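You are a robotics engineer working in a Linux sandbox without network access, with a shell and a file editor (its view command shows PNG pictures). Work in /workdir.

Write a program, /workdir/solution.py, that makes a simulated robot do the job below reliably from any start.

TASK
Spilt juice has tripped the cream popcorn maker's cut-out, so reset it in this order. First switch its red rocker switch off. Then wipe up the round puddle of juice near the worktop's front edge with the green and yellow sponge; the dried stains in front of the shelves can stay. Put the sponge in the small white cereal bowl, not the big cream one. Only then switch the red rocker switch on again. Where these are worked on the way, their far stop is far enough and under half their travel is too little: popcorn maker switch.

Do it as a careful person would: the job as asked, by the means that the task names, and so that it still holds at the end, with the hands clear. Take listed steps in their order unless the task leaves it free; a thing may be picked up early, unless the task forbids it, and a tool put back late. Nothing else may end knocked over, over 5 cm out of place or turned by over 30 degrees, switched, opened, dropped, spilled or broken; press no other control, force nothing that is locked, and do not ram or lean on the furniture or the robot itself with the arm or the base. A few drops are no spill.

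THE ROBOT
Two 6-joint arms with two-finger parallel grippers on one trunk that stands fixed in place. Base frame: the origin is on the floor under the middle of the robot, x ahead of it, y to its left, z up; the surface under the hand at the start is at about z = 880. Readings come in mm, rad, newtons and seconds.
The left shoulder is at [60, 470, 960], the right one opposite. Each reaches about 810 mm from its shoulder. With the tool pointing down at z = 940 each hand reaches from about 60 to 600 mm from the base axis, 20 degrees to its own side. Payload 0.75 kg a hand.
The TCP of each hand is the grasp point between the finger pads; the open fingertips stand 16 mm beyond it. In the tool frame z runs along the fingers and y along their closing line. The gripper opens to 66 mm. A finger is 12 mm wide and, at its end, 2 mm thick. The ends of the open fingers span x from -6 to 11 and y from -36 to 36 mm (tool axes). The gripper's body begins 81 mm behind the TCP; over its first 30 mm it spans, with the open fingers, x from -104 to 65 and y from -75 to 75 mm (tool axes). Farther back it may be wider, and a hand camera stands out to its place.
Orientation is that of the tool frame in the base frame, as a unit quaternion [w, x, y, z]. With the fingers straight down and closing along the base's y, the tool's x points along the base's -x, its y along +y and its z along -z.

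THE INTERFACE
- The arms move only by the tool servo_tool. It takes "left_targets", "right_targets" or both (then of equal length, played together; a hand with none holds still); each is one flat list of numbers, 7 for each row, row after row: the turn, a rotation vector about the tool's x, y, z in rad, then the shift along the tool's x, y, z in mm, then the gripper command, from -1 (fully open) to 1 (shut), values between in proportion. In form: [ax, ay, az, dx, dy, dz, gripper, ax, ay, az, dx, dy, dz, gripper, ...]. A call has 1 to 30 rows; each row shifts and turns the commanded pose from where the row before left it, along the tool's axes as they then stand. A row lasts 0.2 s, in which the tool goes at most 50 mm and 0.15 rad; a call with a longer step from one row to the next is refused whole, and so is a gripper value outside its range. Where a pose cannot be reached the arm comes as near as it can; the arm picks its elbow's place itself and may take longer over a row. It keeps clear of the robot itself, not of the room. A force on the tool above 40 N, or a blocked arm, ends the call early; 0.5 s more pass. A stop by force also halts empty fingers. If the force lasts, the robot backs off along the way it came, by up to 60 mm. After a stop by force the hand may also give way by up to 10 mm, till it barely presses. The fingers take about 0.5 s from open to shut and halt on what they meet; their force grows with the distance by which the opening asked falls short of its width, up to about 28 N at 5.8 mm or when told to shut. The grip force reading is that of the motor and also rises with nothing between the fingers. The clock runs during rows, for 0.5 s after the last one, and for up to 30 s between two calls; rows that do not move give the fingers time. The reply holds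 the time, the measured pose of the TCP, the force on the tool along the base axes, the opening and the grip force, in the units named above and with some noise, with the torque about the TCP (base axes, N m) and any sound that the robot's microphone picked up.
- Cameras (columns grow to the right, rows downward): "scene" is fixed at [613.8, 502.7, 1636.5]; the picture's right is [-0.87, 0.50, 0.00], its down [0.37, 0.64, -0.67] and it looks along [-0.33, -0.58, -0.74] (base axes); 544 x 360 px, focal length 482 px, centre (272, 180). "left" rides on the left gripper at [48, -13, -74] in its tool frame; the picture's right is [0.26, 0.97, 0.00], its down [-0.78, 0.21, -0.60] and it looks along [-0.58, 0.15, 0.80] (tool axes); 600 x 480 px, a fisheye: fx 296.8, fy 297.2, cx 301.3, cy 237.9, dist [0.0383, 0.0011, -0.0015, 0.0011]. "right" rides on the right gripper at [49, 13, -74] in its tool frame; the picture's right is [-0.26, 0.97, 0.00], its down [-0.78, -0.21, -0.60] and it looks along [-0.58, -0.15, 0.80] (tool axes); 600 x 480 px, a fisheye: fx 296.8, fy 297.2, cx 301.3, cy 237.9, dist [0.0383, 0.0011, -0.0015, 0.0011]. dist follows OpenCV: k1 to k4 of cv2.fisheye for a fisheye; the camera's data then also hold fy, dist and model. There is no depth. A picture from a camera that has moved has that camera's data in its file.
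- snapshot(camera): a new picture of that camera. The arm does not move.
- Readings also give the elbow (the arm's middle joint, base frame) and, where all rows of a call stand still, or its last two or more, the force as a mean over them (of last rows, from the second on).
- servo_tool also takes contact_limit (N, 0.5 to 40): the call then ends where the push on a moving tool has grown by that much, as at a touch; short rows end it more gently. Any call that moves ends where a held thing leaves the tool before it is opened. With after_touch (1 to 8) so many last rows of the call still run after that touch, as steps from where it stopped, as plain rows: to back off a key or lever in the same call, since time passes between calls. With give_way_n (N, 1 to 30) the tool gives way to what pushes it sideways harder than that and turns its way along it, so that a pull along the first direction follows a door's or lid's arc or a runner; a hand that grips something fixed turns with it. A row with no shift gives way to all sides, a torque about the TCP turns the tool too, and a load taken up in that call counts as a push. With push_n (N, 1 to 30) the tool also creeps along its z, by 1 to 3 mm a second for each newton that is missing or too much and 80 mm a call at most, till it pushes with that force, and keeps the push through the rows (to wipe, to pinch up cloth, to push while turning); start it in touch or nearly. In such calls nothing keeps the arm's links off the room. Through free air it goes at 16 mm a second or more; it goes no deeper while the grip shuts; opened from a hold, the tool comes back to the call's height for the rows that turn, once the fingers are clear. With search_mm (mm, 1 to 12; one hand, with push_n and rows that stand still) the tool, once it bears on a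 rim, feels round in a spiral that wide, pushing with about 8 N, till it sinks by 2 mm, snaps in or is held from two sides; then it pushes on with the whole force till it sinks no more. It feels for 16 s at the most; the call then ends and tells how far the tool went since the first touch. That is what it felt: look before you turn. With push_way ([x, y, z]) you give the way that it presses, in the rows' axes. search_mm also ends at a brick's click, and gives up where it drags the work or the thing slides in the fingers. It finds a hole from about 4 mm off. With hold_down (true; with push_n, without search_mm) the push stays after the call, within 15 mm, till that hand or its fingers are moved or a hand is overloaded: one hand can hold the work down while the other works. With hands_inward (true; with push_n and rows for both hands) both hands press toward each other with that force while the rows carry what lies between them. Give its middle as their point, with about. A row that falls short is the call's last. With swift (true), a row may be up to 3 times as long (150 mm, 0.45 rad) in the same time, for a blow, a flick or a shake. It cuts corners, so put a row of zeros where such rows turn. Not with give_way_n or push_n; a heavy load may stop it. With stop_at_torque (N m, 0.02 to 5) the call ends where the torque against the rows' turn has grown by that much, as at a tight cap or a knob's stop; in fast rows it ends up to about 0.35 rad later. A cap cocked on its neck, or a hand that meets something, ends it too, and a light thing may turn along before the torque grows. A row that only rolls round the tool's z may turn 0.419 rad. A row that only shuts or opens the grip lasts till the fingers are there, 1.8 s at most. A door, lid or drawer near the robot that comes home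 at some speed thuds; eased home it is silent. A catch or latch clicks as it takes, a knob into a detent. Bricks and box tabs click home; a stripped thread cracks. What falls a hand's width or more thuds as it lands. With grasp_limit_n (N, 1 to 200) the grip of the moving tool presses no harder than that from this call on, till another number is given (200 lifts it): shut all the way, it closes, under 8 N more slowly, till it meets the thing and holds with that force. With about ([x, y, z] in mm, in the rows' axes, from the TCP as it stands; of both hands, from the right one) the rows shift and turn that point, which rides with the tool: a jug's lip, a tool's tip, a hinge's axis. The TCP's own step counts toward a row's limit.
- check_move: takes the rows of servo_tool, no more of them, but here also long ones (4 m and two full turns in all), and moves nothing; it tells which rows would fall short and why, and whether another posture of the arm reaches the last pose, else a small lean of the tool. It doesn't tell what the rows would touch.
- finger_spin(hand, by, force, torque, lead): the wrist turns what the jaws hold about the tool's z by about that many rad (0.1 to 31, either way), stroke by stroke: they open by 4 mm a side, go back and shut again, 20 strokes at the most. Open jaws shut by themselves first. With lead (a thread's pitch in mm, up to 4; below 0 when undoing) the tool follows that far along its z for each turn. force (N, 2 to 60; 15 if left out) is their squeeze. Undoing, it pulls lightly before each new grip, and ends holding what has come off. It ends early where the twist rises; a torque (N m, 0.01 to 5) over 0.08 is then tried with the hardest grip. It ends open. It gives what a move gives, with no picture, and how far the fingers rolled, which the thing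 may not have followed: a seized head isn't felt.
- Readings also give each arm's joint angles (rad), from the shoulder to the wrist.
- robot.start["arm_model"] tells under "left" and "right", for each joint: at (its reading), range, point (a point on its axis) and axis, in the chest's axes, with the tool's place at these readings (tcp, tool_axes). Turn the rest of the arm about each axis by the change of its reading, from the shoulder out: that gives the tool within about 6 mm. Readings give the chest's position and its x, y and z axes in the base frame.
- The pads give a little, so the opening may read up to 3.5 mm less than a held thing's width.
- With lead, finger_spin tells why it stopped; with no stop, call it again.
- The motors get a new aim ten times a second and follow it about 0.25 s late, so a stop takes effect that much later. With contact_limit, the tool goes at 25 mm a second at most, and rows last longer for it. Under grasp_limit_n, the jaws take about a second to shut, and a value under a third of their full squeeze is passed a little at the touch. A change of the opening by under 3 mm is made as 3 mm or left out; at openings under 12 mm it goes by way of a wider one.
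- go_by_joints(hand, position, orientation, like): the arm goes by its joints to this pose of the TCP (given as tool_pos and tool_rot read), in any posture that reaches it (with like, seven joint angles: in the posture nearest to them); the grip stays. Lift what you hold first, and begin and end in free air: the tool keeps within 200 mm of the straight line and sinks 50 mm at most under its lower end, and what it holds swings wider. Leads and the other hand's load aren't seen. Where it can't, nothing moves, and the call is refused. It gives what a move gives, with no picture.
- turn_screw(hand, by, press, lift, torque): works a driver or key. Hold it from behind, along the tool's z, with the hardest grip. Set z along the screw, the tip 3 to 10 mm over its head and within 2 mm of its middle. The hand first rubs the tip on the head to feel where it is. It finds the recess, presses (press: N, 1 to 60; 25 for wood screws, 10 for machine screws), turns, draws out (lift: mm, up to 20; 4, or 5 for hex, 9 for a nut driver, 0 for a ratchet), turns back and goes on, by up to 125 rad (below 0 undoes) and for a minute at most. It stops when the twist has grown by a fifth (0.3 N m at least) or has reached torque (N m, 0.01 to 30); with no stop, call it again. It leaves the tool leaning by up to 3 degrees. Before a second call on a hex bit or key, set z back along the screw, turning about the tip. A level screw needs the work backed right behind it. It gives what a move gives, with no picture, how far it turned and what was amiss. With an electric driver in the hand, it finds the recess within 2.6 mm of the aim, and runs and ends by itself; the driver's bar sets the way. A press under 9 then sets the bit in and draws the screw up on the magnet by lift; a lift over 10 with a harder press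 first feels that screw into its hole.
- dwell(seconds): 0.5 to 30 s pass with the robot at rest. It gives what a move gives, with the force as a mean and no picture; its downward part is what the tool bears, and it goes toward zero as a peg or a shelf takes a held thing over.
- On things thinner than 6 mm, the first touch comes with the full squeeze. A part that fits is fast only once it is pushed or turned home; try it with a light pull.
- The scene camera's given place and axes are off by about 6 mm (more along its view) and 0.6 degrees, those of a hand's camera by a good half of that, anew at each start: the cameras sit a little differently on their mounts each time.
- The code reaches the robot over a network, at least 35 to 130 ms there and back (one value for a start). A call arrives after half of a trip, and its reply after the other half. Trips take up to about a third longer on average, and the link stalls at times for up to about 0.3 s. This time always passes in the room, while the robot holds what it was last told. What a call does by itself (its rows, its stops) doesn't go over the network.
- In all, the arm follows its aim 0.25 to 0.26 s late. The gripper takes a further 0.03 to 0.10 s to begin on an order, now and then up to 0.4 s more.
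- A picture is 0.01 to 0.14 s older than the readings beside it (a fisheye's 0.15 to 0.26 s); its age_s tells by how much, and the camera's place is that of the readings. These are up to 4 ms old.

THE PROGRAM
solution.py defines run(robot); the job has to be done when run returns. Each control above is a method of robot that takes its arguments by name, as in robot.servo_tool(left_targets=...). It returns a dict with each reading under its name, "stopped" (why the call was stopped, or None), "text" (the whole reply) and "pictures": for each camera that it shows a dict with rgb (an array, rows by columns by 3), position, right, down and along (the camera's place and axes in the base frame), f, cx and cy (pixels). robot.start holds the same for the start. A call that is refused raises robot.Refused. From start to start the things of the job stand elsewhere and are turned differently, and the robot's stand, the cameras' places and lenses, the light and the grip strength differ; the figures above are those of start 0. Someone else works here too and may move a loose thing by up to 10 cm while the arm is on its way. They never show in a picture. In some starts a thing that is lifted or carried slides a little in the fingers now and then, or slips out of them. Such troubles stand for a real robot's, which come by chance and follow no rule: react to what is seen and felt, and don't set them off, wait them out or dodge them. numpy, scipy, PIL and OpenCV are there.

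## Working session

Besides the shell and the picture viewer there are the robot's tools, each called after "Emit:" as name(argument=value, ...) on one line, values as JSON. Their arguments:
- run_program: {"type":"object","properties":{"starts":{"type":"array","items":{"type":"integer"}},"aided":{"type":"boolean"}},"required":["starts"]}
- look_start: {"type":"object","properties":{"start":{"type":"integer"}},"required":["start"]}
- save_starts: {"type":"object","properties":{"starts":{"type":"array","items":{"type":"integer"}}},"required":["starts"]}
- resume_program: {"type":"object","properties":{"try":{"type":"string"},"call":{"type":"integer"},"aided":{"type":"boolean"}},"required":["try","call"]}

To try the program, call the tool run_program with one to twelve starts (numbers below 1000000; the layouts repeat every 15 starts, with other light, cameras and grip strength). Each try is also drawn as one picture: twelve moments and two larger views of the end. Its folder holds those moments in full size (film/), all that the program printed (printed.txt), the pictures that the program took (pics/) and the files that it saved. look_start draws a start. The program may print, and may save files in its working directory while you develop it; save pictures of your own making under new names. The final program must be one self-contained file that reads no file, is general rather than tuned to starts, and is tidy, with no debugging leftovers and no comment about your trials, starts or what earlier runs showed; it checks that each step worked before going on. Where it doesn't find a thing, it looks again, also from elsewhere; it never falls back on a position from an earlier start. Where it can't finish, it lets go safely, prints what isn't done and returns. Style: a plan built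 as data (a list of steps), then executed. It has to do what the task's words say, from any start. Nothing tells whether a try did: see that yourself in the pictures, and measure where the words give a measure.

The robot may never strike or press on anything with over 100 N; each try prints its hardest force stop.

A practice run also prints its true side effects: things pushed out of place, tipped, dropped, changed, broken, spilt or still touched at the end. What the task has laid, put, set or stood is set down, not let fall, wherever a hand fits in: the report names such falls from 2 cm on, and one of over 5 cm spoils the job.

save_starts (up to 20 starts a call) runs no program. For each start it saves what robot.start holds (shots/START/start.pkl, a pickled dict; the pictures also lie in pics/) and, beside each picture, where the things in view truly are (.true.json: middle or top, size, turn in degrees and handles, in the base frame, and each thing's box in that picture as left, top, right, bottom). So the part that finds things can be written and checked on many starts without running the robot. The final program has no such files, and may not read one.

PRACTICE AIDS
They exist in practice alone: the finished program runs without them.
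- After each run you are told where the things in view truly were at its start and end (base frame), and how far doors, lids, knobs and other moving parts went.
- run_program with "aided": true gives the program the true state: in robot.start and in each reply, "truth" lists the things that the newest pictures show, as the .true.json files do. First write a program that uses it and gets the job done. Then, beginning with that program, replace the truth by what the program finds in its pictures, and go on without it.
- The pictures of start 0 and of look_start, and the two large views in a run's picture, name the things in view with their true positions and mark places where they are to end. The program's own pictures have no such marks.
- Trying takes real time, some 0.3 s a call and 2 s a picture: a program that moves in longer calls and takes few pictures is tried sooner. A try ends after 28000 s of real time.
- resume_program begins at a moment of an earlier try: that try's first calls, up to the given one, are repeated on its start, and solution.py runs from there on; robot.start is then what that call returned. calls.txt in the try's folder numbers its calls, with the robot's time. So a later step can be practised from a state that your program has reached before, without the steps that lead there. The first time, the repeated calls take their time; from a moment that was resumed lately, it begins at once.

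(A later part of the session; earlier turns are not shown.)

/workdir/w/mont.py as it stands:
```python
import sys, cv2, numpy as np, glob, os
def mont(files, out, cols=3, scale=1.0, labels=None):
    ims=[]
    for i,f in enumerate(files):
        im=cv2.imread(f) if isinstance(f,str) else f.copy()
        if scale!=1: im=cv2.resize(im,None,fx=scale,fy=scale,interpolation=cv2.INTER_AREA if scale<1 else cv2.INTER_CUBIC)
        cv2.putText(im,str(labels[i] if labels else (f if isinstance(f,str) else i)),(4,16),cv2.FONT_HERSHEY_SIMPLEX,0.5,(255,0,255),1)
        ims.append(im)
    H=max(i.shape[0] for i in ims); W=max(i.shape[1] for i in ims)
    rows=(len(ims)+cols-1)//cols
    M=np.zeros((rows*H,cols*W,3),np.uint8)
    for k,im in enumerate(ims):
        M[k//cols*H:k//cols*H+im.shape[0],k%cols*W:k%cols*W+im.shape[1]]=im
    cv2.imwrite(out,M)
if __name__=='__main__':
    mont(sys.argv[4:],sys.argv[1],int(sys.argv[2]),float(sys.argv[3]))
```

View /workdir/w/m2.png

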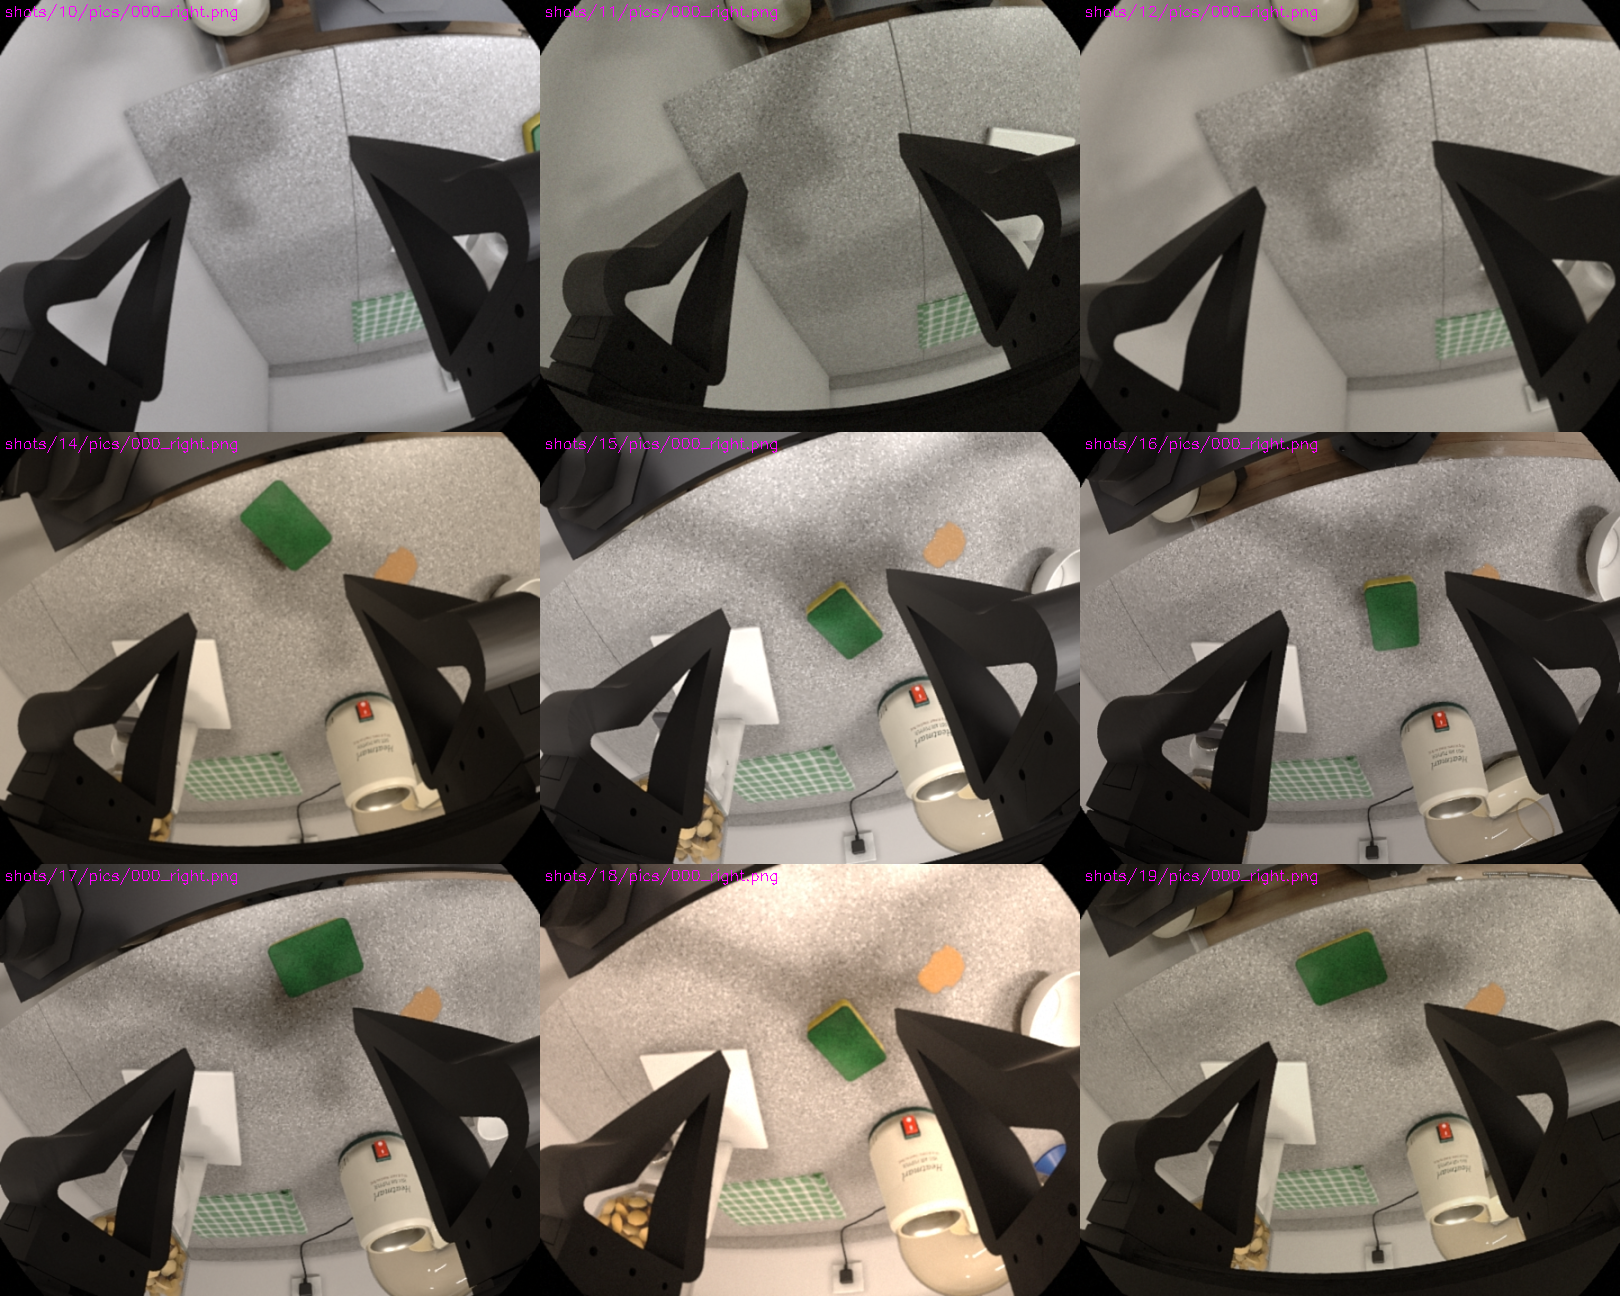

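```bash
cd /workdir; cat > solution.py <<'E'
import numpy as np, os, sys, time
def show(tag, r):
    print('-----',tag, 'keys', [k for k in r if k not in ('text',)], 'pics', list(r.get('pictures',{}) or {}))
    print(r['text'])
def run(robot):
    print(os.getcwd(), os.listdir('.'), sys.path, os.path.exists('/workdir/w'))
    print([a for a in dir(robot) if not a.startswith('_')])
    print(robot.start.get('truth'))
    r=robot.servo_tool(right_targets=[0,0,0,0,0,0,-1]*2); show('still',r)
    for i in range(3):
        r=robot.servo_tool(right_targets=[0,0,0,0,0,0,-1]*2); print(r['clock'],r['right_tool_pos'],r['right_tool_rot'])
    for d in ([0,0,20],[0,0,20],[0,0,-20],[0,0,-20],[0,0,2],[0,0,2],[0,0,2],[0,0,2],[0,2,0],[0,2,0],[0,2,0],[0,-2,0],[0,-2,0],[0,-2,0],[-2,0,0],[-2,0,0],[-2,0,0]):
        r=robot.servo_tool(right_targets=[0,0,0,*d,-1]); print(d,r['clock'],r['right_tool_pos'],r['right_tool_rot'],r['right_contact_force'])
    r=robot.check_move(right_targets=[0,0,0,-300,300,200,-1]); show('check',r)
    r=robot.check_move(right_targets=[0,0,0,-50,0,100,-1]); show('check',r)
    r=robot.servo_tool(right_targets=[0,0,0,0,0,0,1]); show('shut',r)
    r=robot.snapshot(camera='right'); show('snap',r)
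    r=robot.dwell(seconds=0.5); show('dwell',r)
E
```

```text
(no output)
```

Emit:
run_program(starts=[0], aided=true)

```text
start 0: the program ran to its end; ended at 21 s after 26 calls; force stops 0; side effects: sponge was laid on the spill, not wiped over it; picture: runs/002_start0/film.png
truly, at the start (base frame, mm): popcorn maker switch middle [572.0, -110.0, 932.0], turned to 12.0 degrees (shut -12.0, open 12.0); sponge middle [431.0, -191.0, 896.0]; cereal bowl middle [465.0, 167.0, 914.0], turned -119.0 degrees; dispenser knob middle [418.0, -406.0, 1031.0], turned to -0.0 degrees (shut 0.0, open 360.0); dispenser lid middle [470.0, -420.0, 1259.0], turned -105.0 degrees; cereal dispenser middle [480.0, -423.0, 1060.0], turned -105.0 degrees; popcorn maker hood middle [650.0, -69.0, 1117.0], turned 180.0 degrees; jar lid middle [550.0, 320.0, 972.0], turned -80.0 degrees; popcorn maker middle [648.0, -110.0, 971.0], turned 180.0 degrees; popping corn jar middle [550.0, 320.0, 927.0], turned -80.0 degrees
truly, at the end (base frame, mm): popcorn maker switch middle [572.0, -110.0, 932.0], turned to 12.0 degrees (shut -12.0, open 12.0); sponge middle [431.0, -191.0, 896.0]; cereal bowl middle [465.0, 167.0, 914.0], turned -119.0 degrees; dispenser knob middle [418.0, -406.0, 1031.0], turned to -0.0 degrees (shut 0.0, open 360.0); dispenser lid middle [470.0, -420.0, 1259.0], turned -105.0 degrees; cereal dispenser middle [480.0, -423.0, 1060.0], turned -105.0 degrees; popcorn maker hood middle [650.0, -69.0, 1117.0], turned 180.0 degrees; popcorn maker middle [648.0, -110.0, 971.0], turned 180.0 degrees; jar lid middle [550.0, 320.0, 972.0], turned -80.0 degrees; popping corn jar middle [550.0, 320.0, 927.0], turned -80.0 degrees
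truly, parts that move: popcorn maker switch turns from -12 (shut) to 12 (open) degrees: 12 at the start, 12 to 12 on the way, 12 at the end; dispenser knob turns from 0 (shut) to 360 (open) degrees: -0 at the start, -0 to -0 on the way, -0 at the end
right_tool_pos', 'right_tool_rot', 'right_contact_force', 'right_mean force', 'right_wrist_torque', 'right_finger_gap', 'right_finger_force', 'right_joint angles', 'right_elbow', "right joints allow a turn about the tool's z of", 'chest position', 'chest axes', 'truth', 'pictures'] pics []
clock: 19.5
left_tool_pos: [270.8, 104.2, 1134.8]
left_tool_rot: [-0.003, 0.001, 1.0, 0.005]
left_contact_force: [-0.4, 0.0, 0.2]
left_mean force: [-0.41, 0.24, -0.34]
left_wrist_torque: [-0.07, -0.01, 0.02]
left_finger_gap: 66.0
left_finger_force: 0.2
left_joint angles: [1.047, 0.29, 0.0, 0.927, 0.0, 1.937, 1.045]
left_elbow: [130.8, 346.1, 1229.9]
right_tool_pos: [316.6, -168.0, 1127.3]
right_tool_rot: [-0.003, 0.0, 1.0, -0.002]
right_contact_force: [-7.7, -7.6, -7.8]
right_mean force: [-8.92, -9.0, -9.14]
right_wrist_torque: [-0.01, -0.19, -0.07]
right_finger_gap: 0.0
right_finger_force: 21.8
right_joint angles: [0.866, 0.168, 0.0, 1.129, 0.002, 1.852, 0.866]
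right_elbow: [131.1, -386.9, 1246.0]
right joints allow a turn about the tool's z of: [2.094, -3.84]
chest position: [-0.0, -0.2, 960.0]
chest axes: [[1.0, 0.0, 0.0], [0.0, 1.0, 0.0], [0.0, 0.0, 1.0]]
----- snap keys ['stopped', 'taken', 'truth', 'pictures'] pics ['right']
taken
----- dwell keys ['stopped', 'clock', 'left_tool_pos', 'left_tool_rot', 'left_contact_force', 'left_mean force', 'left_wrist_torque', 'left_finger_gap', 'left_finger_force', 'left_joint angles', 'left_elbow', 'right_tool_pos', 'right_tool_rot', 'right_contact_force', 'right_mean force', 'right_wrist_torque', 'right_finger_gap', 'right_finger_force', 'right_joint angles', 'right_elbow', 'chest position', 'chest axes', 'truth', 'pictures'] pics []
clock: 20.7
left_tool_pos: [270.8, 104.2, 1134.8]
left_tool_rot: [-0.003, 0.001, 1.0, 0.005]
left_contact_force: [0.0, 1.0, -0.3]
left_mean force: [-0.08, 0.34, -0.16]
left_wrist_torque: [-0.07, 0.03, -0.01]
left_finger_gap: 66.0
left_finger_force: 0.1
left_joint angles: [1.047, 0.29, 0.0, 0.927, 0.0, 1.937, 1.045]
left_elbow: [130.8, 346.1, 1229.9]
right_tool_pos: [316.7, -167.9, 1127.5]
right_tool_rot: [-0.003, 0.0, 1.0, -0.002]
right_contact_force: [-6.7, -7.0, -7.1]
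right_mean force: [-7.29, -7.69, -7.27]
right_wrist_torque: [0.03, -0.11, -0.04]
right_finger_gap: 0.0
right_finger_force: 21.6
right_joint angles: [0.864, 0.168, 0.0, 1.129, 0.002, 1.852, 0.866]
right_elbow: [131.1, -386.9, 1246.0]
chest position: [-0.0, -0.2, 960.0]
chest axes: [[1.0, 0.0, 0.0], [0.0, 1.0, 0.0], [0.0, 0.0, 1.0]]
```

```bash
cd /workdir; ls -R runs; cut -c1-330 runs/002_start0/printed.txt | head -110; cat runs/002_start0/calls.txt | head -30
```

```text
runs:
002_start0

runs/002_start0:
calls.txt
film
film.png
pics
printed.txt
solution.py

runs/002_start0/film:
00_0s.png
01_0s.png
02_6s.png
03_6s.png
04_6s.png
05_11s.png
06_11s.png
07_17s.png
08_17s.png
09_17s.png
10_21s.png
11_21s.png

runs/002_start0/pics:
000_left.json
000_left.png
000_right.json
000_right.png
000_scene.json
000_scene.png
028_right.json
028_right.png
['Refused', 'start']
[{'name': 'popcorn maker switch', 'centre': [572.0, -110.0, 932.0], 'handles': [[570.0, -110.0, 942.0], [566.0, -110.0, 924.0]], 'moves': 'turns', 'axis': [0.0, 1.0, 0.0], 'pivot': [575.0, -110.0, 931.0], 'now': 12.0, 'shut_open': [-12.0, 12.0]}, {'name': 'sponge', 'centre': [431.0, -191.0, 896.0], 'corners': [[484.0, -201.0, 88
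----- still keys ['stopped', 'clock', 'left_tool_pos', 'left_tool_rot', 'left_contact_force', 'left_mean force', 'left_wrist_torque', 'left_finger_gap', 'left_finger_force', 'left_joint angles', 'left_elbow', 'right_tool_pos', 'right_tool_rot', 'right_contact_force', 'right_mean force', 'right_wrist_torque', 'right_finger_gap', 
clock: 1.0
left_tool_pos: [271.1, 104.2, 1134.7]
left_tool_rot: [-0.003, 0.001, 1.0, 0.004]
left_contact_force: [-0.3, 1.9, -2.1]
left_mean force: [-0.3, 1.15, -1.27]
left_wrist_torque: [-0.15, -0.06, -0.06]
left_finger_gap: 66.0
left_finger_force: 0.2
left_joint angles: [1.047, 0.29, 0.0, 0.927, 0.002, 1.936, 1.045]
left_elbow: [132.0, 345.9, 1230.1]
right_tool_pos: [312.5, -166.8, 1134.6]
right_tool_rot: [-0.004, 0.0, 1.0, -0.003]
right_contact_force: [-0.3, -0.6, -1.8]
right_mean force: [-1.14, -0.67, -1.6]
right_wrist_torque: [0.13, -0.23, -0.02]
right_finger_gap: 66.0
right_finger_force: 0.1
right_joint angles: [0.876, 0.173, 0.0, 1.096, 0.002, 1.883, 0.876]
right_elbow: [131.1, -384.9, 1245.0]
right joints allow a turn about the tool's z of: [2.094, -3.84]
chest position: [-0.0, -0.2, 960.0]
chest axes: [[1.0, 0.0, 0.0], [0.0, 1.0, 0.0], [0.0, 0.0, 1.0]]
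2.0 [312.5, -166.9, 1134.6] [-0.004, 0.0, 1.0, -0.003]
3.0 [312.6, -166.9, 1134.6] [-0.004, 0.0, 1.0, -0.003]
4.1 [312.6, -166.9, 1134.7] [-0.004, 0.0, 1.0, -0.003]
[0, 0, 20] 4.9 [314.6, -164.5, 1111.3] [-0.009, 0.0, 1.0, -0.01] [9.9, 12.7, 8.5]
[0, 0, 20] 5.7 [314.4, -164.6, 1088.1] [-0.01, 0.001, 1.0, -0.012] [12.6, 14.8, 8.2]
[0, 0, -20] 6.5 [313.8, -166.6, 1107.8] [-0.008, 0.0, 1.0, -0.009] [-3.3, -2.9, -8.4]
[0, 0, -20] 7.3 [312.1, -169.4, 1136.2] [-0.001, 0.0, 1.0, -0.001] [-9.9, -12.5, -11.6]
[0, 0, 2] 8.2 [312.1, -169.4, 1136.7] [-0.001, 0.0, 1.0, -0.001] [-4.9, -5.6, -3.9]
[0, 0, 2] 9.0 [312.2, -168.8, 1134.6] [-0.001, 0.0, 1.0, -0.002] [3.1, 3.9, 7.4]
[0, 0, 2] 9.8 [312.6, -168.1, 1131.9] [-0.001, 0.0, 1.0, -0.002] [4.3, 4.1, 8.0]
[0, 0, 2] 10.6 [312.4, -167.9, 1129.8] [-0.002, 0.0, 1.0, -0.003] [5.7, 6.0, 7.6]
[0, 2, 0] 11.4 [312.0, -167.0, 1129.5] [-0.002, 0.0, 1.0, -0.002] [3.4, 3.3, 7.1]
[0, 2, 0] 12.3 [311.0, -165.9, 1129.4] [-0.002, 0.0, 1.0, -0.003] [-7.3, -12.3, -8.8]
[0, 2, 0] 13.1 [311.4, -164.3, 1128.7] [-0.002, 0.0, 1.0, -0.003] [-9.4, -12.6, -10.0]
[0, -2, 0] 13.9 [311.4, -164.2, 1128.8] [-0.002, 0.0, 1.0, -0.003] [-4.0, -6.5, -3.8]
[0, -2, 0] 14.7 [311.2, -164.3, 1127.6] [-0.003, 0.0, 1.0, -0.004] [4.4, 5.5, 6.8]
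[0, -2, 0] 15.6 [311.5, -165.6, 1124.7] [-0.005, 0.0, 1.0, -0.006] [7.3, 9.9, 10.4]
[-2, 0, 0] 16.4 [312.5, -166.3, 1124.6] [-0.005, 0.0, 1.0, -0.007] [3.2, 5.4, 5.1]
[-2, 0, 0] 17.2 [314.3, -167.0, 1126.0] [-0.004, 0.0, 1.0, -0.004] [-8.9, -9.3, -9.8]
[-2, 0, 0] 18.0 [315.7, -167.6, 1127.1] [-0.003, 0.0, 1.0, -0.003] [-9.2, -9.9, -10.2]
----- check keys ['stopped', 'right hand would fall short', 'truth', 'pictures'] pics []
right hand would fall short: row 1 (row 1: the arm is stretched; short by 333.0 mm and 0.0 rad; no clear posture reaches the last pose from here)
----- check keys ['stopped', 'every row is in reach', 'truth', 'pictures'] pics []
every row is in reach
----- shut keys ['stopped', 'clock', 'left_tool_pos', 'left_tool_rot', 'left_contact_force', 'left_mean force', 'left_wrist_torque', 'left_finger_gap', 'left_finger_force', 'left_joint angles', 'left_elbow', 'right_tool_pos', 'right_tool_rot', 'right_contact_force', 'right_mean force', 'right_wrist_torque', 'right_finger_gap', '
clock: 19.5
left_tool_pos: [270.8, 104.2, 1134.8]
left_tool_rot: [-0.003, 0.001, 1.0, 0.005]
left_contact_force: [-0.4, 0.0, 0.2]
left_mean force: [-0.41, 0.24, -0.34]
left_wrist_torque: [-0.07, -0.01, 0.02]
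left_finger_gap: 66.0
left_finger_force: 0.2
left_joint angles: [1.047, 0.29, 0.0, 0.927, 0.0, 1.937, 1.045]
left_elbow: [130.8, 346.1, 1229.9]
right_tool_pos: [316.6, -168.0, 1127.3]
right_tool_rot: [-0.003, 0.0, 1.0, -0.002]
right_contact_force: [-7.7, -7.6, -7.8]
right_mean force: [-8.92, -9.0, -9.14]
right_wrist_torque: [-0.01, -0.19, -0.07]
right_finger_gap: 0.0
right_finger_force: 21.8
right_joint angles: [0.866, 0.168, 0.0, 1.129, 0.002, 1.852, 0.866]
right_elbow: [131.1, -386.9, 1246.0]
right joints allow a turn about the tool's z of: [2.094, -3.84]
chest position: [-0.0, -0.2, 960.0]
chest axes: [[1.0, 0.0, 0.0], [0.0, 1.0, 0.0], [0.0, 0.0, 1.0]]
----- snap keys ['stopped', 'taken', 'truth', 'pictures'] pics ['right']
taken
----- dwell keys ['stopped', 'clock', 'left_tool_pos', 'left_tool_rot', 'left_contact_force', 'left_mean force', 'left_wrist_torque', 'left_finger_gap', 'left_finger_force', 'left_joint angles', 'left_elbow', 'right_tool_pos', 'right_tool_rot', 'right_contact_force', 'right_mean force', 'right_wrist_torque', 'right_finger_gap', 
clock: 20.7
left_tool_pos: [270.8, 104.2, 1134.8]
left_tool_rot: [-0.003, 0.001, 1.0, 0.005]
left_contact_force: [0.0, 1.0, -0.3]
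left_mean force: [-0.08, 0.34, -0.16]
left_wrist_torque: [-0.07, 0.03, -0.01]
left_finger_gap: 66.0
left_finger_force: 0.1
left_joint angles: [1.047, 0.29, 0.0, 0.927, 0.0, 1.937, 1.045]
left_elbow: [130.8, 346.1, 1229.9]
right_tool_pos: [316.7, -167.9, 1127.5]
right_tool_rot: [-0.003, 0.0, 1.0, -0.002]
right_contact_force: [-6.7, -7.0, -7.1]
right_mean force: [-7.29, -7.69, -7.27]
right_wrist_torque: [0.03, -0.11, -0.04]
right_finger_gap: 0.0
right_finger_force: 21.6
right_joint angles: [0.864, 0.168, 0.0, 1.129, 0.002, 1.852, 0.866]
right_elbow: [131.1, -386.9, 1246.0]
chest position: [-0.0, -0.2, 960.0]
chest axes: [[1.0, 0.0, 0.0], [0.0, 1.0, 0.0], [0.0, 0.0, 1.0]]
1 1.0 s servo_tool
2 2.0 s servo_tool
3 3.0 s servo_tool
4 4.1 s servo_tool
5 4.9 s servo_tool
6 5.7 s servo_tool
7 6.5 s servo_tool
8 7.3 s servo_tool
9 8.2 s servo_tool
10 9.0 s servo_tool
11 9.8 s servo_tool
12 10.6 s servo_tool
13 11.4 s servo_tool
14 12.3 s servo_tool
15 13.1 s servo_tool
16 13.9 s servo_tool
17 14.7 s servo_tool
18 15.6 s servo_tool
19 16.4 s servo_tool
20 17.2 s servo_tool
21 18.0 s servo_tool
22 18.1 s check_move
23 18.2 s check_move
24 19.5 s servo_tool
25 19.6 s snapshot
26 20.7 s dwell
```

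```bash
cd /workdir; python3 - <<'E'
import cv2, numpy as np, sys
sys.path.insert(0,'w')
from mont import mont
def crop(f,x0,y0,w,h,s,g=1):
    im=cv2.imread(f)[y0:y0+h,x0:x0+w]
    im=(255*(im/255.)**g).astype(np.uint8)
    return cv2.resize(im,None,fx=s,fy=s,interpolation=cv2.INTER_CUBIC)
mont([crop('shots/6/pics/000_scene.png',210,0,150,120,4,0.6),crop('shots/7/pics/000_scene.png',240,40,200,160,3,0.6),cv2.imread('runs/002_start0/pics/028_right.png'),crop('shots/0/pics/000_right.png',0,0,600,480,1,0.5)],'w/m1.png',2)
E
```

```text
(no output)
```

View /workdir/w/m1.png

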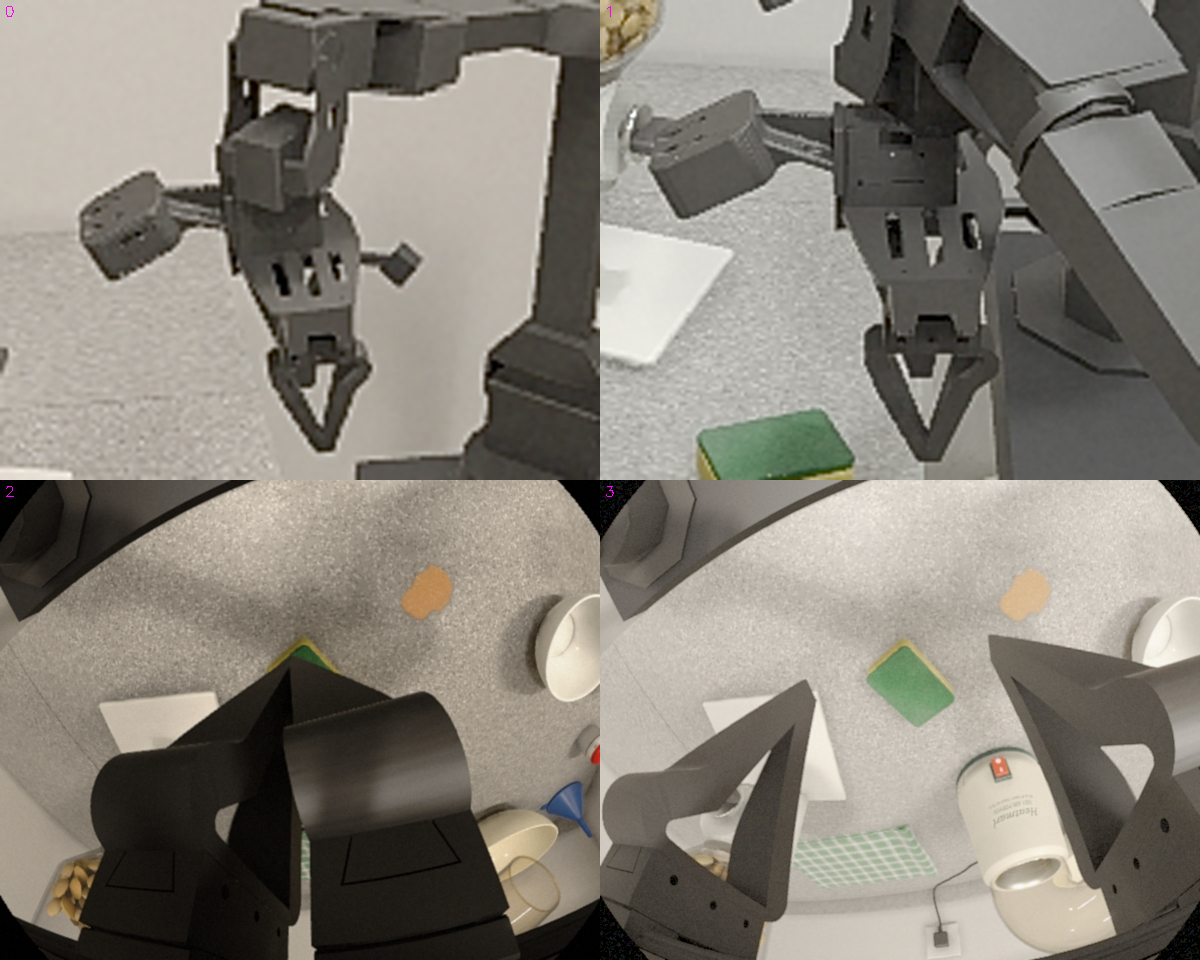

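```bash
cd /workdir; cat > w/geo.py <<'E'
import numpy as np, cv2, pickle, json
from scipy.spatial.transform import Rotation as Rot
from scipy.optimize import least_squares
def axes(c): return np.array([c['right'],c['down'],c['along']],float).T
def proj_cam(c,q):
    q=np.atleast_2d(q)
    if c.get('model')=='fisheye':
        r=np.hypot(q[:,0],q[:,1]); th=np.arctan2(r,q[:,2]); k=c['dist']
        td=th*(1+k[0]*th**2+k[1]*th**4+k[2]*th**6+k[3]*th**8); s=td/np.maximum(r,1e-9)
        return np.c_[c['f']*q[:,0]*s+c['cx'],c['fy']*q[:,1]*s+c['cy']]
    return np.c_[c['f']*q[:,0]/q[:,2]+c['cx'],c['f']*q[:,1]/q[:,2]+c['cy']]
def proj(c,P): return proj_cam(c,(np.atleast_2d(P)-np.array(c['position']))@axes(c))
def rays_cam(c,uv):
    uv=np.atleast_2d(np.array(uv,float))
    x=(uv[:,0]-c['cx'])/c['f']; y=(uv[:,1]-c['cy'])/c.get('fy',c['f'])
    if c.get('model')=='fisheye':
        td=np.hypot(x,y); th=td.copy(); k=c['dist']
        for _ in range(10): th=td/(1+k[0]*th**2+k[1]*th**4+k[2]*th**6+k[3]*th**8)
        s=np.sin(th)/np.maximum(td,1e-9); return np.c_[x*s,y*s,np.cos(th)]
    d=np.c_[x,y,np.ones(len(x))]; return d/np.linalg.norm(d,axis=1)[:,None]
def rays(c,uv): return rays_cam(c,uv)@axes(c).T
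def on_plane(c,uv,z):
    d=rays(c,uv); p=np.array(c['position']); return p+d*((z-p[2])/d[:,2])[:,None]
def q2R(q): return Rot.from_quat([q[1],q[2],q[3],q[0]]).as_matrix()
def load(s):
    d=pickle.load(open(f'/workdir/shots/{s}/start.pkl','rb'))
    T={c:{t['name']:t for t in json.load(open(f'/workdir/shots/{s}/pics/000_{c}.true.json'))['things']} for c in ['scene','left','right']}
    return d,T
def starts():
    import glob,os
    return sorted(int(x.split('/')[-2]) for x in glob.glob('/workdir/shots/*/start.pkl'))
def fk(m,q):
    T=np.eye(4)
    for i in range(7):
        a=np.array(m['axis'][i]); 
        if not a.any(): continue
        a=a/np.linalg.norm(a); p=np.array(m['point'][i]); R=Rot.from_rotvec(a*(q[i]-m['at'][i])).as_matrix()
        A=np.eye(4); A[:3,:3]=R; A[:3,3]=p-R@p; T=T@A
    return T[:3,:3]@np.array(m['tcp'])+T[:3,3]+[0,0,960], T[:3,:3]@np.array(m['tool_axes']).T
E
cat > w/a1.py <<'E'
from geo import *
np.set_printoptions(precision=1,suppress=True,linewidth=200)
for s in starts():
    d,T=load(s)
    out=[]
    for cam in ['right','scene']:
        c=d['pictures'][cam]
        for n in ['sponge','popcorn maker switch','cereal bowl']:
            t=T[cam].get(n)
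            if t and 'box' in t:
                b=t['box']; uv=np.array([(b[0]+b[2])/2,(b[1]+b[3])/2])
                out.append(f"{cam[0]}:{n[-6:]} {uv-proj(c,t['centre'])[0]}")
    R=q2R(d['right_tool_rot']); c=d['pictures']['right']
    print(s,'cam in tool',(np.array(c['position'])-d['right_tool_pos'])@R, (np.array(c['along'])@R*100), c['f'],c['cx'],c['cy'],*out)
d,T=load(0); m=d['arm_model']['right']
for e in [0.035,0.1,0.2,0.4,0.6,0.8,1.0,1.5,2,2.5,3]:
    q=list(m['at']); q[3]=e; p,R=fk(m,q); w=p-200*R[:,2]; print(e,np.linalg.norm(w-[60,-470,960]))
E
cd w; python3 a1.py
```

```text
0 cam in tool [ 49.1  12.7 -73.7] [-57.7 -15.3  80.2] 296.8 301.3 237.9 r:sponge [1.6 5.4] r:switch [8.3 0.2] r:l bowl [  4.3 -32.2] s:sponge [-1.1  1. ] s:switch [0.8 1. ] s:l bowl [ 0.4 -4.8]
2 cam in tool [ 49.   13.6 -73.4] [-57.7 -15.3  80.2] 296.8 301.3 237.9 r:sponge [ 5.7 10.5] r:switch [ 2.9 13.2] r:l bowl [-1.2 44.3] s:sponge [-0.4  4.4] s:switch [-0.6  3.8] s:l bowl [-3.2 -0.9]
3 cam in tool [ 49.   12.8 -73.5] [-57.8 -15.3  80.2] 296.8 301.3 237.9 r:sponge [11.7  0.7] r:switch [16.3  0.8] r:l bowl [ 19.3 -25.1] s:sponge [-3.2 -7.1] s:switch [-2.3 -8.3] s:l bowl [ -5.1 -16.1]
4 cam in tool [ 48.7  13.6 -73.7] [-57.9 -15.3  80.1] 296.8 301.3 237.9 r:sponge [-7.9 -8. ] r:switch [-4.5 -9.6] r:l bowl [  9.9 -31.8] s:sponge [2.2 2.9] s:switch [3.6 4.5] s:l bowl [3.2 0.4]
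5 cam in tool [ 48.1  12.6 -73.6] [-57.8 -15.2  80.2] 296.8 301.3 237.9 r:sponge [-7.1 -1.7] r:switch [-14.2   4.6] r:l bowl [-2.6 19. ] s:sponge [-3.1  0.5] s:switch [-1.5 -0.5] s:l bowl [-4.3 -7.5]
6 cam in tool [ 48.7  12.1 -73.6] [-57.7 -15.1  80.3] 296.8 301.3 237.9 r:sponge [11.6  9.8] r:switch [10.2 11.8] r:l bowl [ 13.  -11.3] s:sponge [4.2 1.8] s:switch [5.  1.8] s:l bowl [ 4.4 -3.5]
7 cam in tool [ 48.4  12.6 -73.5] [-57.6 -15.4  80.3] 296.8 301.3 237.9 r:sponge [-9.4 19. ] r:switch [-0.8 13.1] r:l bowl [27.8  6.3] s:sponge [-0.9  0.3] s:switch [-1.1 -0.3] s:l bowl [-5.6 -7.6]
8 cam in tool [ 49.5  12.7 -73.4] [-57.7 -15.4  80.2] 296.8 301.3 237.9 r:sponge [-4.1  6.6] r:switch [ 0.1 -1. ] r:l bowl [-21.2  19.7] s:sponge [ 1.5 -1.1] s:switch [ 2.4 -1.9] s:l bowl [-1.9 -9.2]
9 cam in tool [ 47.5  12.8 -73.7] [-57.7 -15.2  80.3] 296.8 301.3 237.9 r:sponge [-10.2   1.5] r:switch [-7.9 -3.9] r:l bowl [ 0.8 22.1] s:sponge [-3.   3.7] s:switch [-1.8  2.8] s:l bowl [-5.7 -2.7]
10 cam in tool [ 49.5  13.3 -73.5] [-57.7 -15.2  80.3] 296.8 301.3 237.9 r:sponge [ 2.6 -0.2] s:sponge [ 0.7 -1.8] s:switch [-0.7 -1.8] s:l bowl [ 1.2 -6.3]
11 cam in tool [ 48.6  13.6 -72.8] [-57.8 -15.2  80.2] 296.8 301.3 237.9 r:sponge [ -3.  -10.9] r:switch [ 15.1 -10. ] s:sponge [3. 1.] s:switch [5.8 1.2] s:l bowl [  3.2 -10. ]
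12 cam in tool [ 48.3  12.1 -73.6] [-57.7 -15.3  80.3] 296.8 301.3 237.9 r:sponge [-1.8 28. ] s:sponge [0.2 5.4] s:switch [0.1 4. ] s:l bowl [ 2.6 -1.2]
14 cam in tool [ 46.8  13.2 -71.8] [-57.7 -15.4  80.2] 296.8 301.3 237.9 r:sponge [ 4.1 14.7] r:switch [6.9 5.4] r:l bowl [ 10.7 -23.4] s:sponge [0.6 1.5] s:switch [1.6 1.5] s:l bowl [ 5.2 -4.9]
15 cam in tool [ 48.6  12.1 -73.7] [-57.5 -15.5  80.3] 296.8 301.3 237.9 r:sponge [-0.9  5. ] r:switch [6.5 0.1] r:l bowl [  1.9 -36.1] s:sponge [ 0.  -3.7] s:switch [ 0.8 -4.5] s:l bowl [ -0.7 -10.7]
16 cam in tool [ 49.1  13.  -73.7] [-57.8 -15.4  80.2] 296.8 301.3 237.9 r:sponge [4.1 8.9] r:switch [1.7 9.1] r:l bowl [1.7 3.6] s:sponge [-3.9 -6. ] s:switch [-4.6 -6. ] s:l bowl [-2.4 -8.3]
17 cam in tool [ 49.5  13.5 -73.3] [-57.8 -15.2  80.2] 296.8 301.3 237.9 r:sponge [ 9.9 15. ] r:switch [ 6.4 15.3] r:l bowl [-7.5 50.2] s:sponge [9.7 1. ] s:switch [9.5 1.6] s:l bowl [ 6.3 -5.1]
18 cam in tool [ 49.2  13.4 -73.8] [-57.7 -15.4  80.2] 296.8 301.3 237.9 r:sponge [9.  0.7] r:switch [14.6  1.5] r:l bowl [ 18. -23.] s:sponge [-3.1  5.9] s:switch [-2.2  4.8] s:l bowl [-0.1 -0.8]
19 cam in tool [ 47.6  13.5 -72.9] [-57.6 -15.4  80.3] 296.8 301.3 237.9 r:sponge [ -8.4 -12.1] r:switch [-10.9 -16.9] s:sponge [0.4 3.6] s:switch [0.7 2.6] s:l bowl [-1.5 -1.7]
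0.035 603.9415234595333
0.1 605.2134674549023
0.2 605.9220152113124
0.4 602.7980751315819
0.6 593.6517430326836
0.8 578.5744328462991
1.0 557.7168400774442
1.5 481.7887195536106
2 375.912590104634
2.5 246.68049654969786
3 102.18863682028226
```

```bash
cd /workdir; cat > w/devlib.py <<'E'
import numpy as np, cv2, pickle, json, time
from scipy.spatial.transform import Rotation as Rot
np.set_printoptions(precision=1,suppress=True,linewidth=200)
def q2R(q): return Rot.from_quat([q[1],q[2],q[3],q[0]]).as_matrix()
def att(yaw,pitch): return Rot.from_euler('ZY',[yaw,-pitch],degrees=True).as_matrix()@np.diag([-1.,1,-1])
class Arm:
    def __init__(s,robot,side):
        s.robot=robot; s.side=side; s.grip=-1.; s.take(robot.start); s.log=[]
    def take(s,r):
        s.r=r; s.p=np.array(r[s.side+'_tool_pos']); s.R=q2R(r[s.side+'_tool_rot'])
        s.f=np.array(r[s.side+'_contact_force']); s.gap=r[s.side+'_finger_gap']
    def rows(s,rows,**kw):
        r=s.robot.servo_tool(**{s.side+'_targets':[float(v) for v in np.ravel(rows)]},**kw); s.take(r)
        if r['stopped']: print('STOP',r['stopped'])
        for k in r:
            if 'sound' in k or 'heard' in k: print(k,r[k])
        return r
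    def move(s,p,R=None,step=30,turn=0.1,still=0,**kw):
        R=s.R if R is None else R
        d=np.array(p)-s.p; w=Rot.from_matrix(s.R.T@R).as_rotvec()
        n=int(max(np.ceil(np.linalg.norm(d)/step),np.ceil(np.linalg.norm(w)/turn),1))
        f=np.ones(n)
        if n>2: f=np.r_[0.5,np.ones(n-1),0.5]*(1.0/n)
        f=f/f.sum(); Rc=s.R; rows=[]
        for a in f:
            rows.append([*(w*a),*(Rc.T@d*a),s.grip]); Rc=Rc@Rot.from_rotvec(w*a).as_matrix()
        rows+=[[0]*6+[s.grip]]*still
        for i in range(0,len(rows),30): r=s.rows(rows[i:i+30],**kw)
        return r
    def goto(s,p,R,tol=1.5,n=3,**kw):
        s.move(p,R,**kw); e=[(s.p-p).round(1)]
        for i in range(n):
            if np.linalg.norm(s.p-p)<tol: break
            s.move(p,R); e.append((s.p-p).round(1))
        print('goto',np.array(p),'err',*e,'rot',np.degrees(Rot.from_matrix(s.R.T@R).as_rotvec()),'F',s.f)
    def hand(s,g,**kw):
        s.grip=g; return s.rows([[0]*6+[g]]*2,**kw)
    def snap(s,tag,cam=None):
        cam=cam or s.side
        r=s.robot.snapshot(camera=cam); c=r['pictures'][cam]
        pickle.dump(dict(cam=c,p=s.p,R=s.R,gap=s.gap,truth=r.get('truth'),q=s.r[s.side+'_joint angles'],side=s.side),open(f'{tag}.pkl','wb'))
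        cv2.imwrite(f'{tag}.png',c['rgb'][...,::-1])
        return r
def thing(r,n):
    return next((t for t in r['truth'] if t['name']==n),None)
E
cat > w/e2.py <<'E'
def run(robot):
    A=Arm(robot,'right'); L=Arm(robot,'left')
    sw=np.array(thing(robot.start,'popcorn maker switch')['centre']); sp=thing(robot.start,'sponge')
    L.goto([230,300,1140],att(0,0),n=0)
    A.snap('open0'); A.hand(0); A.snap('half0'); A.hand(1); A.snap('shut0'); A.hand(-1)
    R=att(0,55); z=R[:,2]
    tip=sw+[-6,0,-8]
    for d in (130,70,40,20):
        A.goto(tip-16*z+[-d,0,d*0.5],R); A.snap(f'sw{d}'); 
    A.snap('swscene','scene')
    A.hand(0); A.snap('sw20half')
    A.goto(tip-16*z+[-20,0,0],R); A.snap('sw20low')
    A.hand(1); A.snap('sw20shut')
    for i in range(12):
        r=A.move(A.p+[3,0,0],step=3,still=2); print(i,A.p,r['right_mean force'],r['text'].split('chest axes')[1][60:])
        if i>=4:
            r=A.snap(f'press{i}'); t=thing(r,'popcorn maker switch'); print(t)
            if t and t['now']<0: break
    A.move(A.p+[-25,0,0]); A.hand(-1)
    for d in (20,40,70,130):
        A.goto(tip-16*z+[-d,0,d*0.5],R); A.snap(f'off{d}'); 
    c=np.array(sp['corners']); e=c[2]-c[1]; e2=c[1]-c[0]
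    if np.hypot(*e[:2])<np.hypot(*e2[:2]): e=e2
    yaw=(np.degrees(np.arctan2(e[1],e[0]))+50)%180-50
    R=att(yaw,25); z=R[:,2]; g=np.array(sp['centre'])+[0,0,10]
    for d in (140,90,60,45):
        A.goto(g+[0,0,d],R); A.snap(f'sp{d}')
    A.snap('spscene','scene')
E
cat w/devlib.py w/e2.py > solution.py
```

```text
(no output)
```

Emit:
run_program(starts=[0], aided=true)

```text
start 0: the program ran to its end; ended at 65 s after 85 calls; force stops 0; side effects: sponge was laid on the spill, not wiped over it; picture: runs/003_start0/film.png
truly, at the start (base frame, mm): popcorn maker switch middle [572.0, -110.0, 932.0], turned to 12.0 degrees (shut -12.0, open 12.0); sponge middle [431.0, -191.0, 896.0]; cereal bowl middle [465.0, 167.0, 914.0], turned -119.0 degrees; dispenser knob middle [418.0, -406.0, 1031.0], turned to -0.0 degrees (shut 0.0, open 360.0); dispenser lid middle [470.0, -420.0, 1259.0], turned -105.0 degrees; cereal dispenser middle [480.0, -423.0, 1060.0], turned -105.0 degrees; popcorn maker hood middle [650.0, -69.0, 1117.0], turned 180.0 degrees; jar lid middle [550.0, 320.0, 972.0], turned -80.0 degrees; popcorn maker middle [648.0, -110.0, 971.0], turned 180.0 degrees; popping corn jar middle [550.0, 320.0, 927.0], turned -80.0 degrees
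truly, at the end (base frame, mm): popcorn maker switch middle [574.0, -107.0, 931.0], turned to -12.0 degrees (shut -12.0, open 12.0); sponge middle [431.0, -191.0, 896.0]; cereal bowl middle [465.0, 167.0, 914.0], turned -119.0 degrees; dispenser knob middle [418.0, -406.0, 1031.0], turned to -0.0 degrees (shut 0.0, open 360.0); popcorn maker middle [651.0, -109.0, 971.0], turned 179.0 degrees; cereal dispenser middle [480.0, -423.0, 1060.0], turned -105.0 degrees; popcorn maker hood middle [654.0, -68.0, 1117.0], turned 179.0 degrees; jar lid middle [550.0, 320.0, 972.0], turned -80.0 degrees; popping corn jar middle [550.0, 320.0, 927.0], turned -80.0 degrees
truly, parts that move: popcorn maker switch turns from -12 (shut) to 12 (open) degrees: 12 at the start, -12 to 12 on the way, -12 at the end; dispenser knob turns from 0 (shut) to 360 (open) degrees: -0 at the start, -0 to -0 on the way, -0 at the end
ow': 12.0, 'shut_open': [-12.0, 12.0]}
7 [ 553.4 -107.9  927.3] [-17.1, -14.96, 2.03] , 1.0]]
{'name': 'popcorn maker switch', 'centre': [572.0, -110.0, 932.0], 'handles': [[569.0, -110.0, 942.0], [566.0, -110.0, 924.0]], 'moves': 'turns', 'axis': [0.0, 1.0, 0.0], 'pivot': [576.0, -110.0, 931.0], 'now': 10.7, 'shut_open': [-12.0, 12.0]}
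8 [ 554.5 -106.4  926.8] [-19.02, -16.55, 2.17] , 1.0]]
{'name': 'popcorn maker switch', 'centre': [572.0, -109.0, 932.0], 'handles': [[570.0, -109.0, 942.0], [567.0, -109.0, 924.0]], 'moves': 'turns', 'axis': [0.01, 1.0, 0.0], 'pivot': [576.0, -109.0, 931.0], 'now': 10.5, 'shut_open': [-12.0, 12.0]}
9 [ 555.6 -104.1  926. ] [-19.72, -15.11, 1.43] 
{'name': 'popcorn maker switch', 'centre': [573.0, -107.0, 932.0], 'handles': [[571.0, -107.0, 942.0], [568.0, -107.0, 924.0]], 'moves': 'turns', 'axis': [0.02, 1.0, 0.0], 'pivot': [577.0, -107.0, 931.0], 'now': 10.6, 'shut_open': [-12.0, 12.0]}
10 [ 556.7 -103.2  925.6] [-20.93, -13.67, 2.27] 
{'name': 'popcorn maker switch', 'centre': [574.0, -106.0, 932.0], 'handles': [[571.0, -106.0, 942.0], [568.0, -106.0, 924.0]], 'moves': 'turns', 'axis': [0.03, 1.0, 0.0], 'pivot': [578.0, -106.0, 931.0], 'now': 10.2, 'shut_open': [-12.0, 12.0]}
heard click
11 [ 561.5 -105.2  924.1] [-17.68, -12.28, 0.67] 
heard: click
{'name': 'popcorn maker switch', 'centre': [574.0, -107.0, 931.0], 'handles': [[568.0, -107.0, 939.0], [572.0, -107.0, 921.0]], 'moves': 'turns', 'axis': [0.02, 1.0, 0.0], 'pivot': [578.0, -107.0, 931.0], 'now': -12.0, 'shut_open': [-12.0, 12.0]}
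goto [ 532.9 -110.   943.2] err [0.  0.9 1.9] [-1.1  0.2 -0.3] rot [-0.2 -0.1  0.4] F [11.2 16.7 -4.4]
goto [ 512.9 -110.   953.2] err [ 3.5 -1.6 -0.6] [-0.9 -0.1  0.7] rot [ 0.1  0.  -0.1] F [13.6 13.1 -4.2]
goto [ 482.9 -110.   968.2] err [ 0.3 -0.3  1. ] rot [ 0.1  0.2 -0.1] F [11.6 12.3 -4. ]
goto [ 422.9 -110.   998.2] err [-0.7 -0.2  1.4] [-1.  -0.5  1.6] [-1.  -0.4  2. ] [-0.4  0.5  2. ] rot [ 0.4  0.3 -0.1] F [ 3.6  8.8 -1. ]
goto [ 431. -191. 1046.] err [ 0.4 -0.8 -5.7] [ 1.1 -1.1 -1.3] [0.9 0.1 1.2] [-0.6  0.8  2.8] rot [-0.2  0.4 -0.1] F [13.7 11.4  4.2]
goto [ 431. -191.  996.] err [-2.8  1.  15.7] [-0.6  0.   0.7] rot [ 0.2  0.2 -0.2] F [-0.5  1.4  6.4]
goto [ 431. -191.  966.] err [ 2.5 -0.2  0.7] [ 0.5 -0.7 -2.9] [-0.3  0.2 -3. ] [ 0.2  0.7 -3. ] rot [ 0.3 -0.3  0.2] F [5.5 6.1 3.3]
goto [ 431. -191.  951.] err [ 0.1 -1.8  3.8] [ 1.4 -1.1  3.4] [-1.9  0.1 -2.7] [-2.1  0.4 -2.4] rot [-0.2 -0.4 -0. ] F [-4.7 -7.  -2.1]
```

```bash
cd /workdir/runs/003_start0; cut -c1-200 printed.txt | head -24; python3 ../../w/mont.py ../../w/m1.png 3 0.9 sw130.png sw70.png sw40.png sw20.png sw20half.png sw20low.png sw20shut.png press6.png press11.png;  python3 ../../w/mont.py ../../w/m2.png 3 0.9 off130.png off70.png off40.png off20.png sp140.png sp90.png sp60.png sp45.png swscene.png
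```

```text
goto [ 230  300 1140] err [ 3.1 -0.5 -0.8] rot [-0.2 -0.1  0. ] F [ 8.6 -9.7  7.3]
goto [ 422.9 -110.   998.2] err [ 1.1 -1.   7. ] [-0.3  0.2  0.3] rot [-0.2  0.3 -0. ] F [ 1.5 -0.8  5.2]
goto [ 482.9 -110.   968.2] err [-4.6 -1.  -5.6] [0.9 1.7 0.2] [2.1 1.8 1.8] [ 0.8 -0.3 -1.9] rot [-0.1  0.1  0.1] F [2.6 4.2 2.2]
goto [ 512.9 -110.   953.2] err [-2.8 -2.   0.9] [-0.1 -0.6  0.4] rot [ 0.2 -0.2 -0.1] F [-11.5 -11.    1.2]
goto [ 532.9 -110.   943.2] err [-1.  -0.8 -2.2] [ 1.5  0.5 -0.5] [ 1.5  0.1 -0.5] [ 1.   0.  -0.9] rot [-0.2  0.   0.1] F [-3.2 -5.   0.5]
goto [ 532.9 -110.   933.2] err [1.3 0.2 7.4] [-0.9  0.4  0.5] rot [ 0.3  0.2 -0. ] F [0.4 2.1 5.1]
0 [ 532.6 -110.6  929.1] [-9.88, -9.39, 2.44] 
1 [ 536.  -110.4  929. ] [-11.71, -11.25, 1.8] 
2 [ 538.6 -109.8  929.1] [-11.75, -11.13, 1.99] 
3 [ 542.4 -109.8  928.6] [-11.72, -11.64, 1.84] 
4 [ 544.7 -109.4  929.2] [-12.3, -11.21, 2.16] 
{'name': 'popcorn maker switch', 'centre': [572.0, -110.0, 932.0], 'handles': [[570.0, -110.0, 942.0], [566.0, -110.0, 924.0]], 'moves': 'turns', 'axis': [0.0, 1.0, 0.0], 'pivot': [575.0, -110.0, 931.
5 [ 548.  -108.4  929.1] [-12.06, -11.57, 1.82] 
{'name': 'popcorn maker switch', 'centre': [572.0, -110.0, 932.0], 'handles': [[570.0, -110.0, 942.0], [566.0, -110.0, 924.0]], 'moves': 'turns', 'axis': [0.0, 1.0, 0.0], 'pivot': [575.0, -110.0, 931.
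6 [ 551.6 -108.5  928.6] [-12.43, -11.5, 1.76] 
{'name': 'popcorn maker switch', 'centre': [572.0, -110.0, 932.0], 'handles': [[570.0, -110.0, 942.0], [566.0, -110.0, 924.0]], 'moves': 'turns', 'axis': [0.0, 1.0, 0.0], 'pivot': [575.0, -110.0, 931.
7 [ 553.4 -107.9  927.3] [-17.1, -14.96, 2.03] , 1.0]]
{'name': 'popcorn maker switch', 'centre': [572.0, -110.0, 932.0], 'handles': [[569.0, -110.0, 942.0], [566.0, -110.0, 924.0]], 'moves': 'turns', 'axis': [0.0, 1.0, 0.0], 'pivot': [576.0, -110.0, 931.
8 [ 554.5 -106.4  926.8] [-19.02, -16.55, 2.17] , 1.0]]
{'name': 'popcorn maker switch', 'centre': [572.0, -109.0, 932.0], 'handles': [[570.0, -109.0, 942.0], [567.0, -109.0, 924.0]], 'moves': 'turns', 'axis': [0.01, 1.0, 0.0], 'pivot': [576.0, -109.0, 931
9 [ 555.6 -104.1  926. ] [-19.72, -15.11, 1.43] 
{'name': 'popcorn maker switch', 'centre': [573.0, -107.0, 932.0], 'handles': [[571.0, -107.0, 942.0], [568.0, -107.0, 924.0]], 'moves': 'turns', 'axis': [0.02, 1.0, 0.0], 'pivot': [577.0, -107.0, 931
10 [ 556.7 -103.2  925.6] [-20.93, -13.67, 2.27] 
{'name': 'popcorn maker switch', 'centre': [574.0, -106.0, 932.0], 'handles': [[571.0, -106.0, 942.0], [568.0, -106.0, 924.0]], 'moves': 'turns', 'axis': [0.03, 1.0, 0.0], 'pivot': [578.0, -106.0, 931
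```

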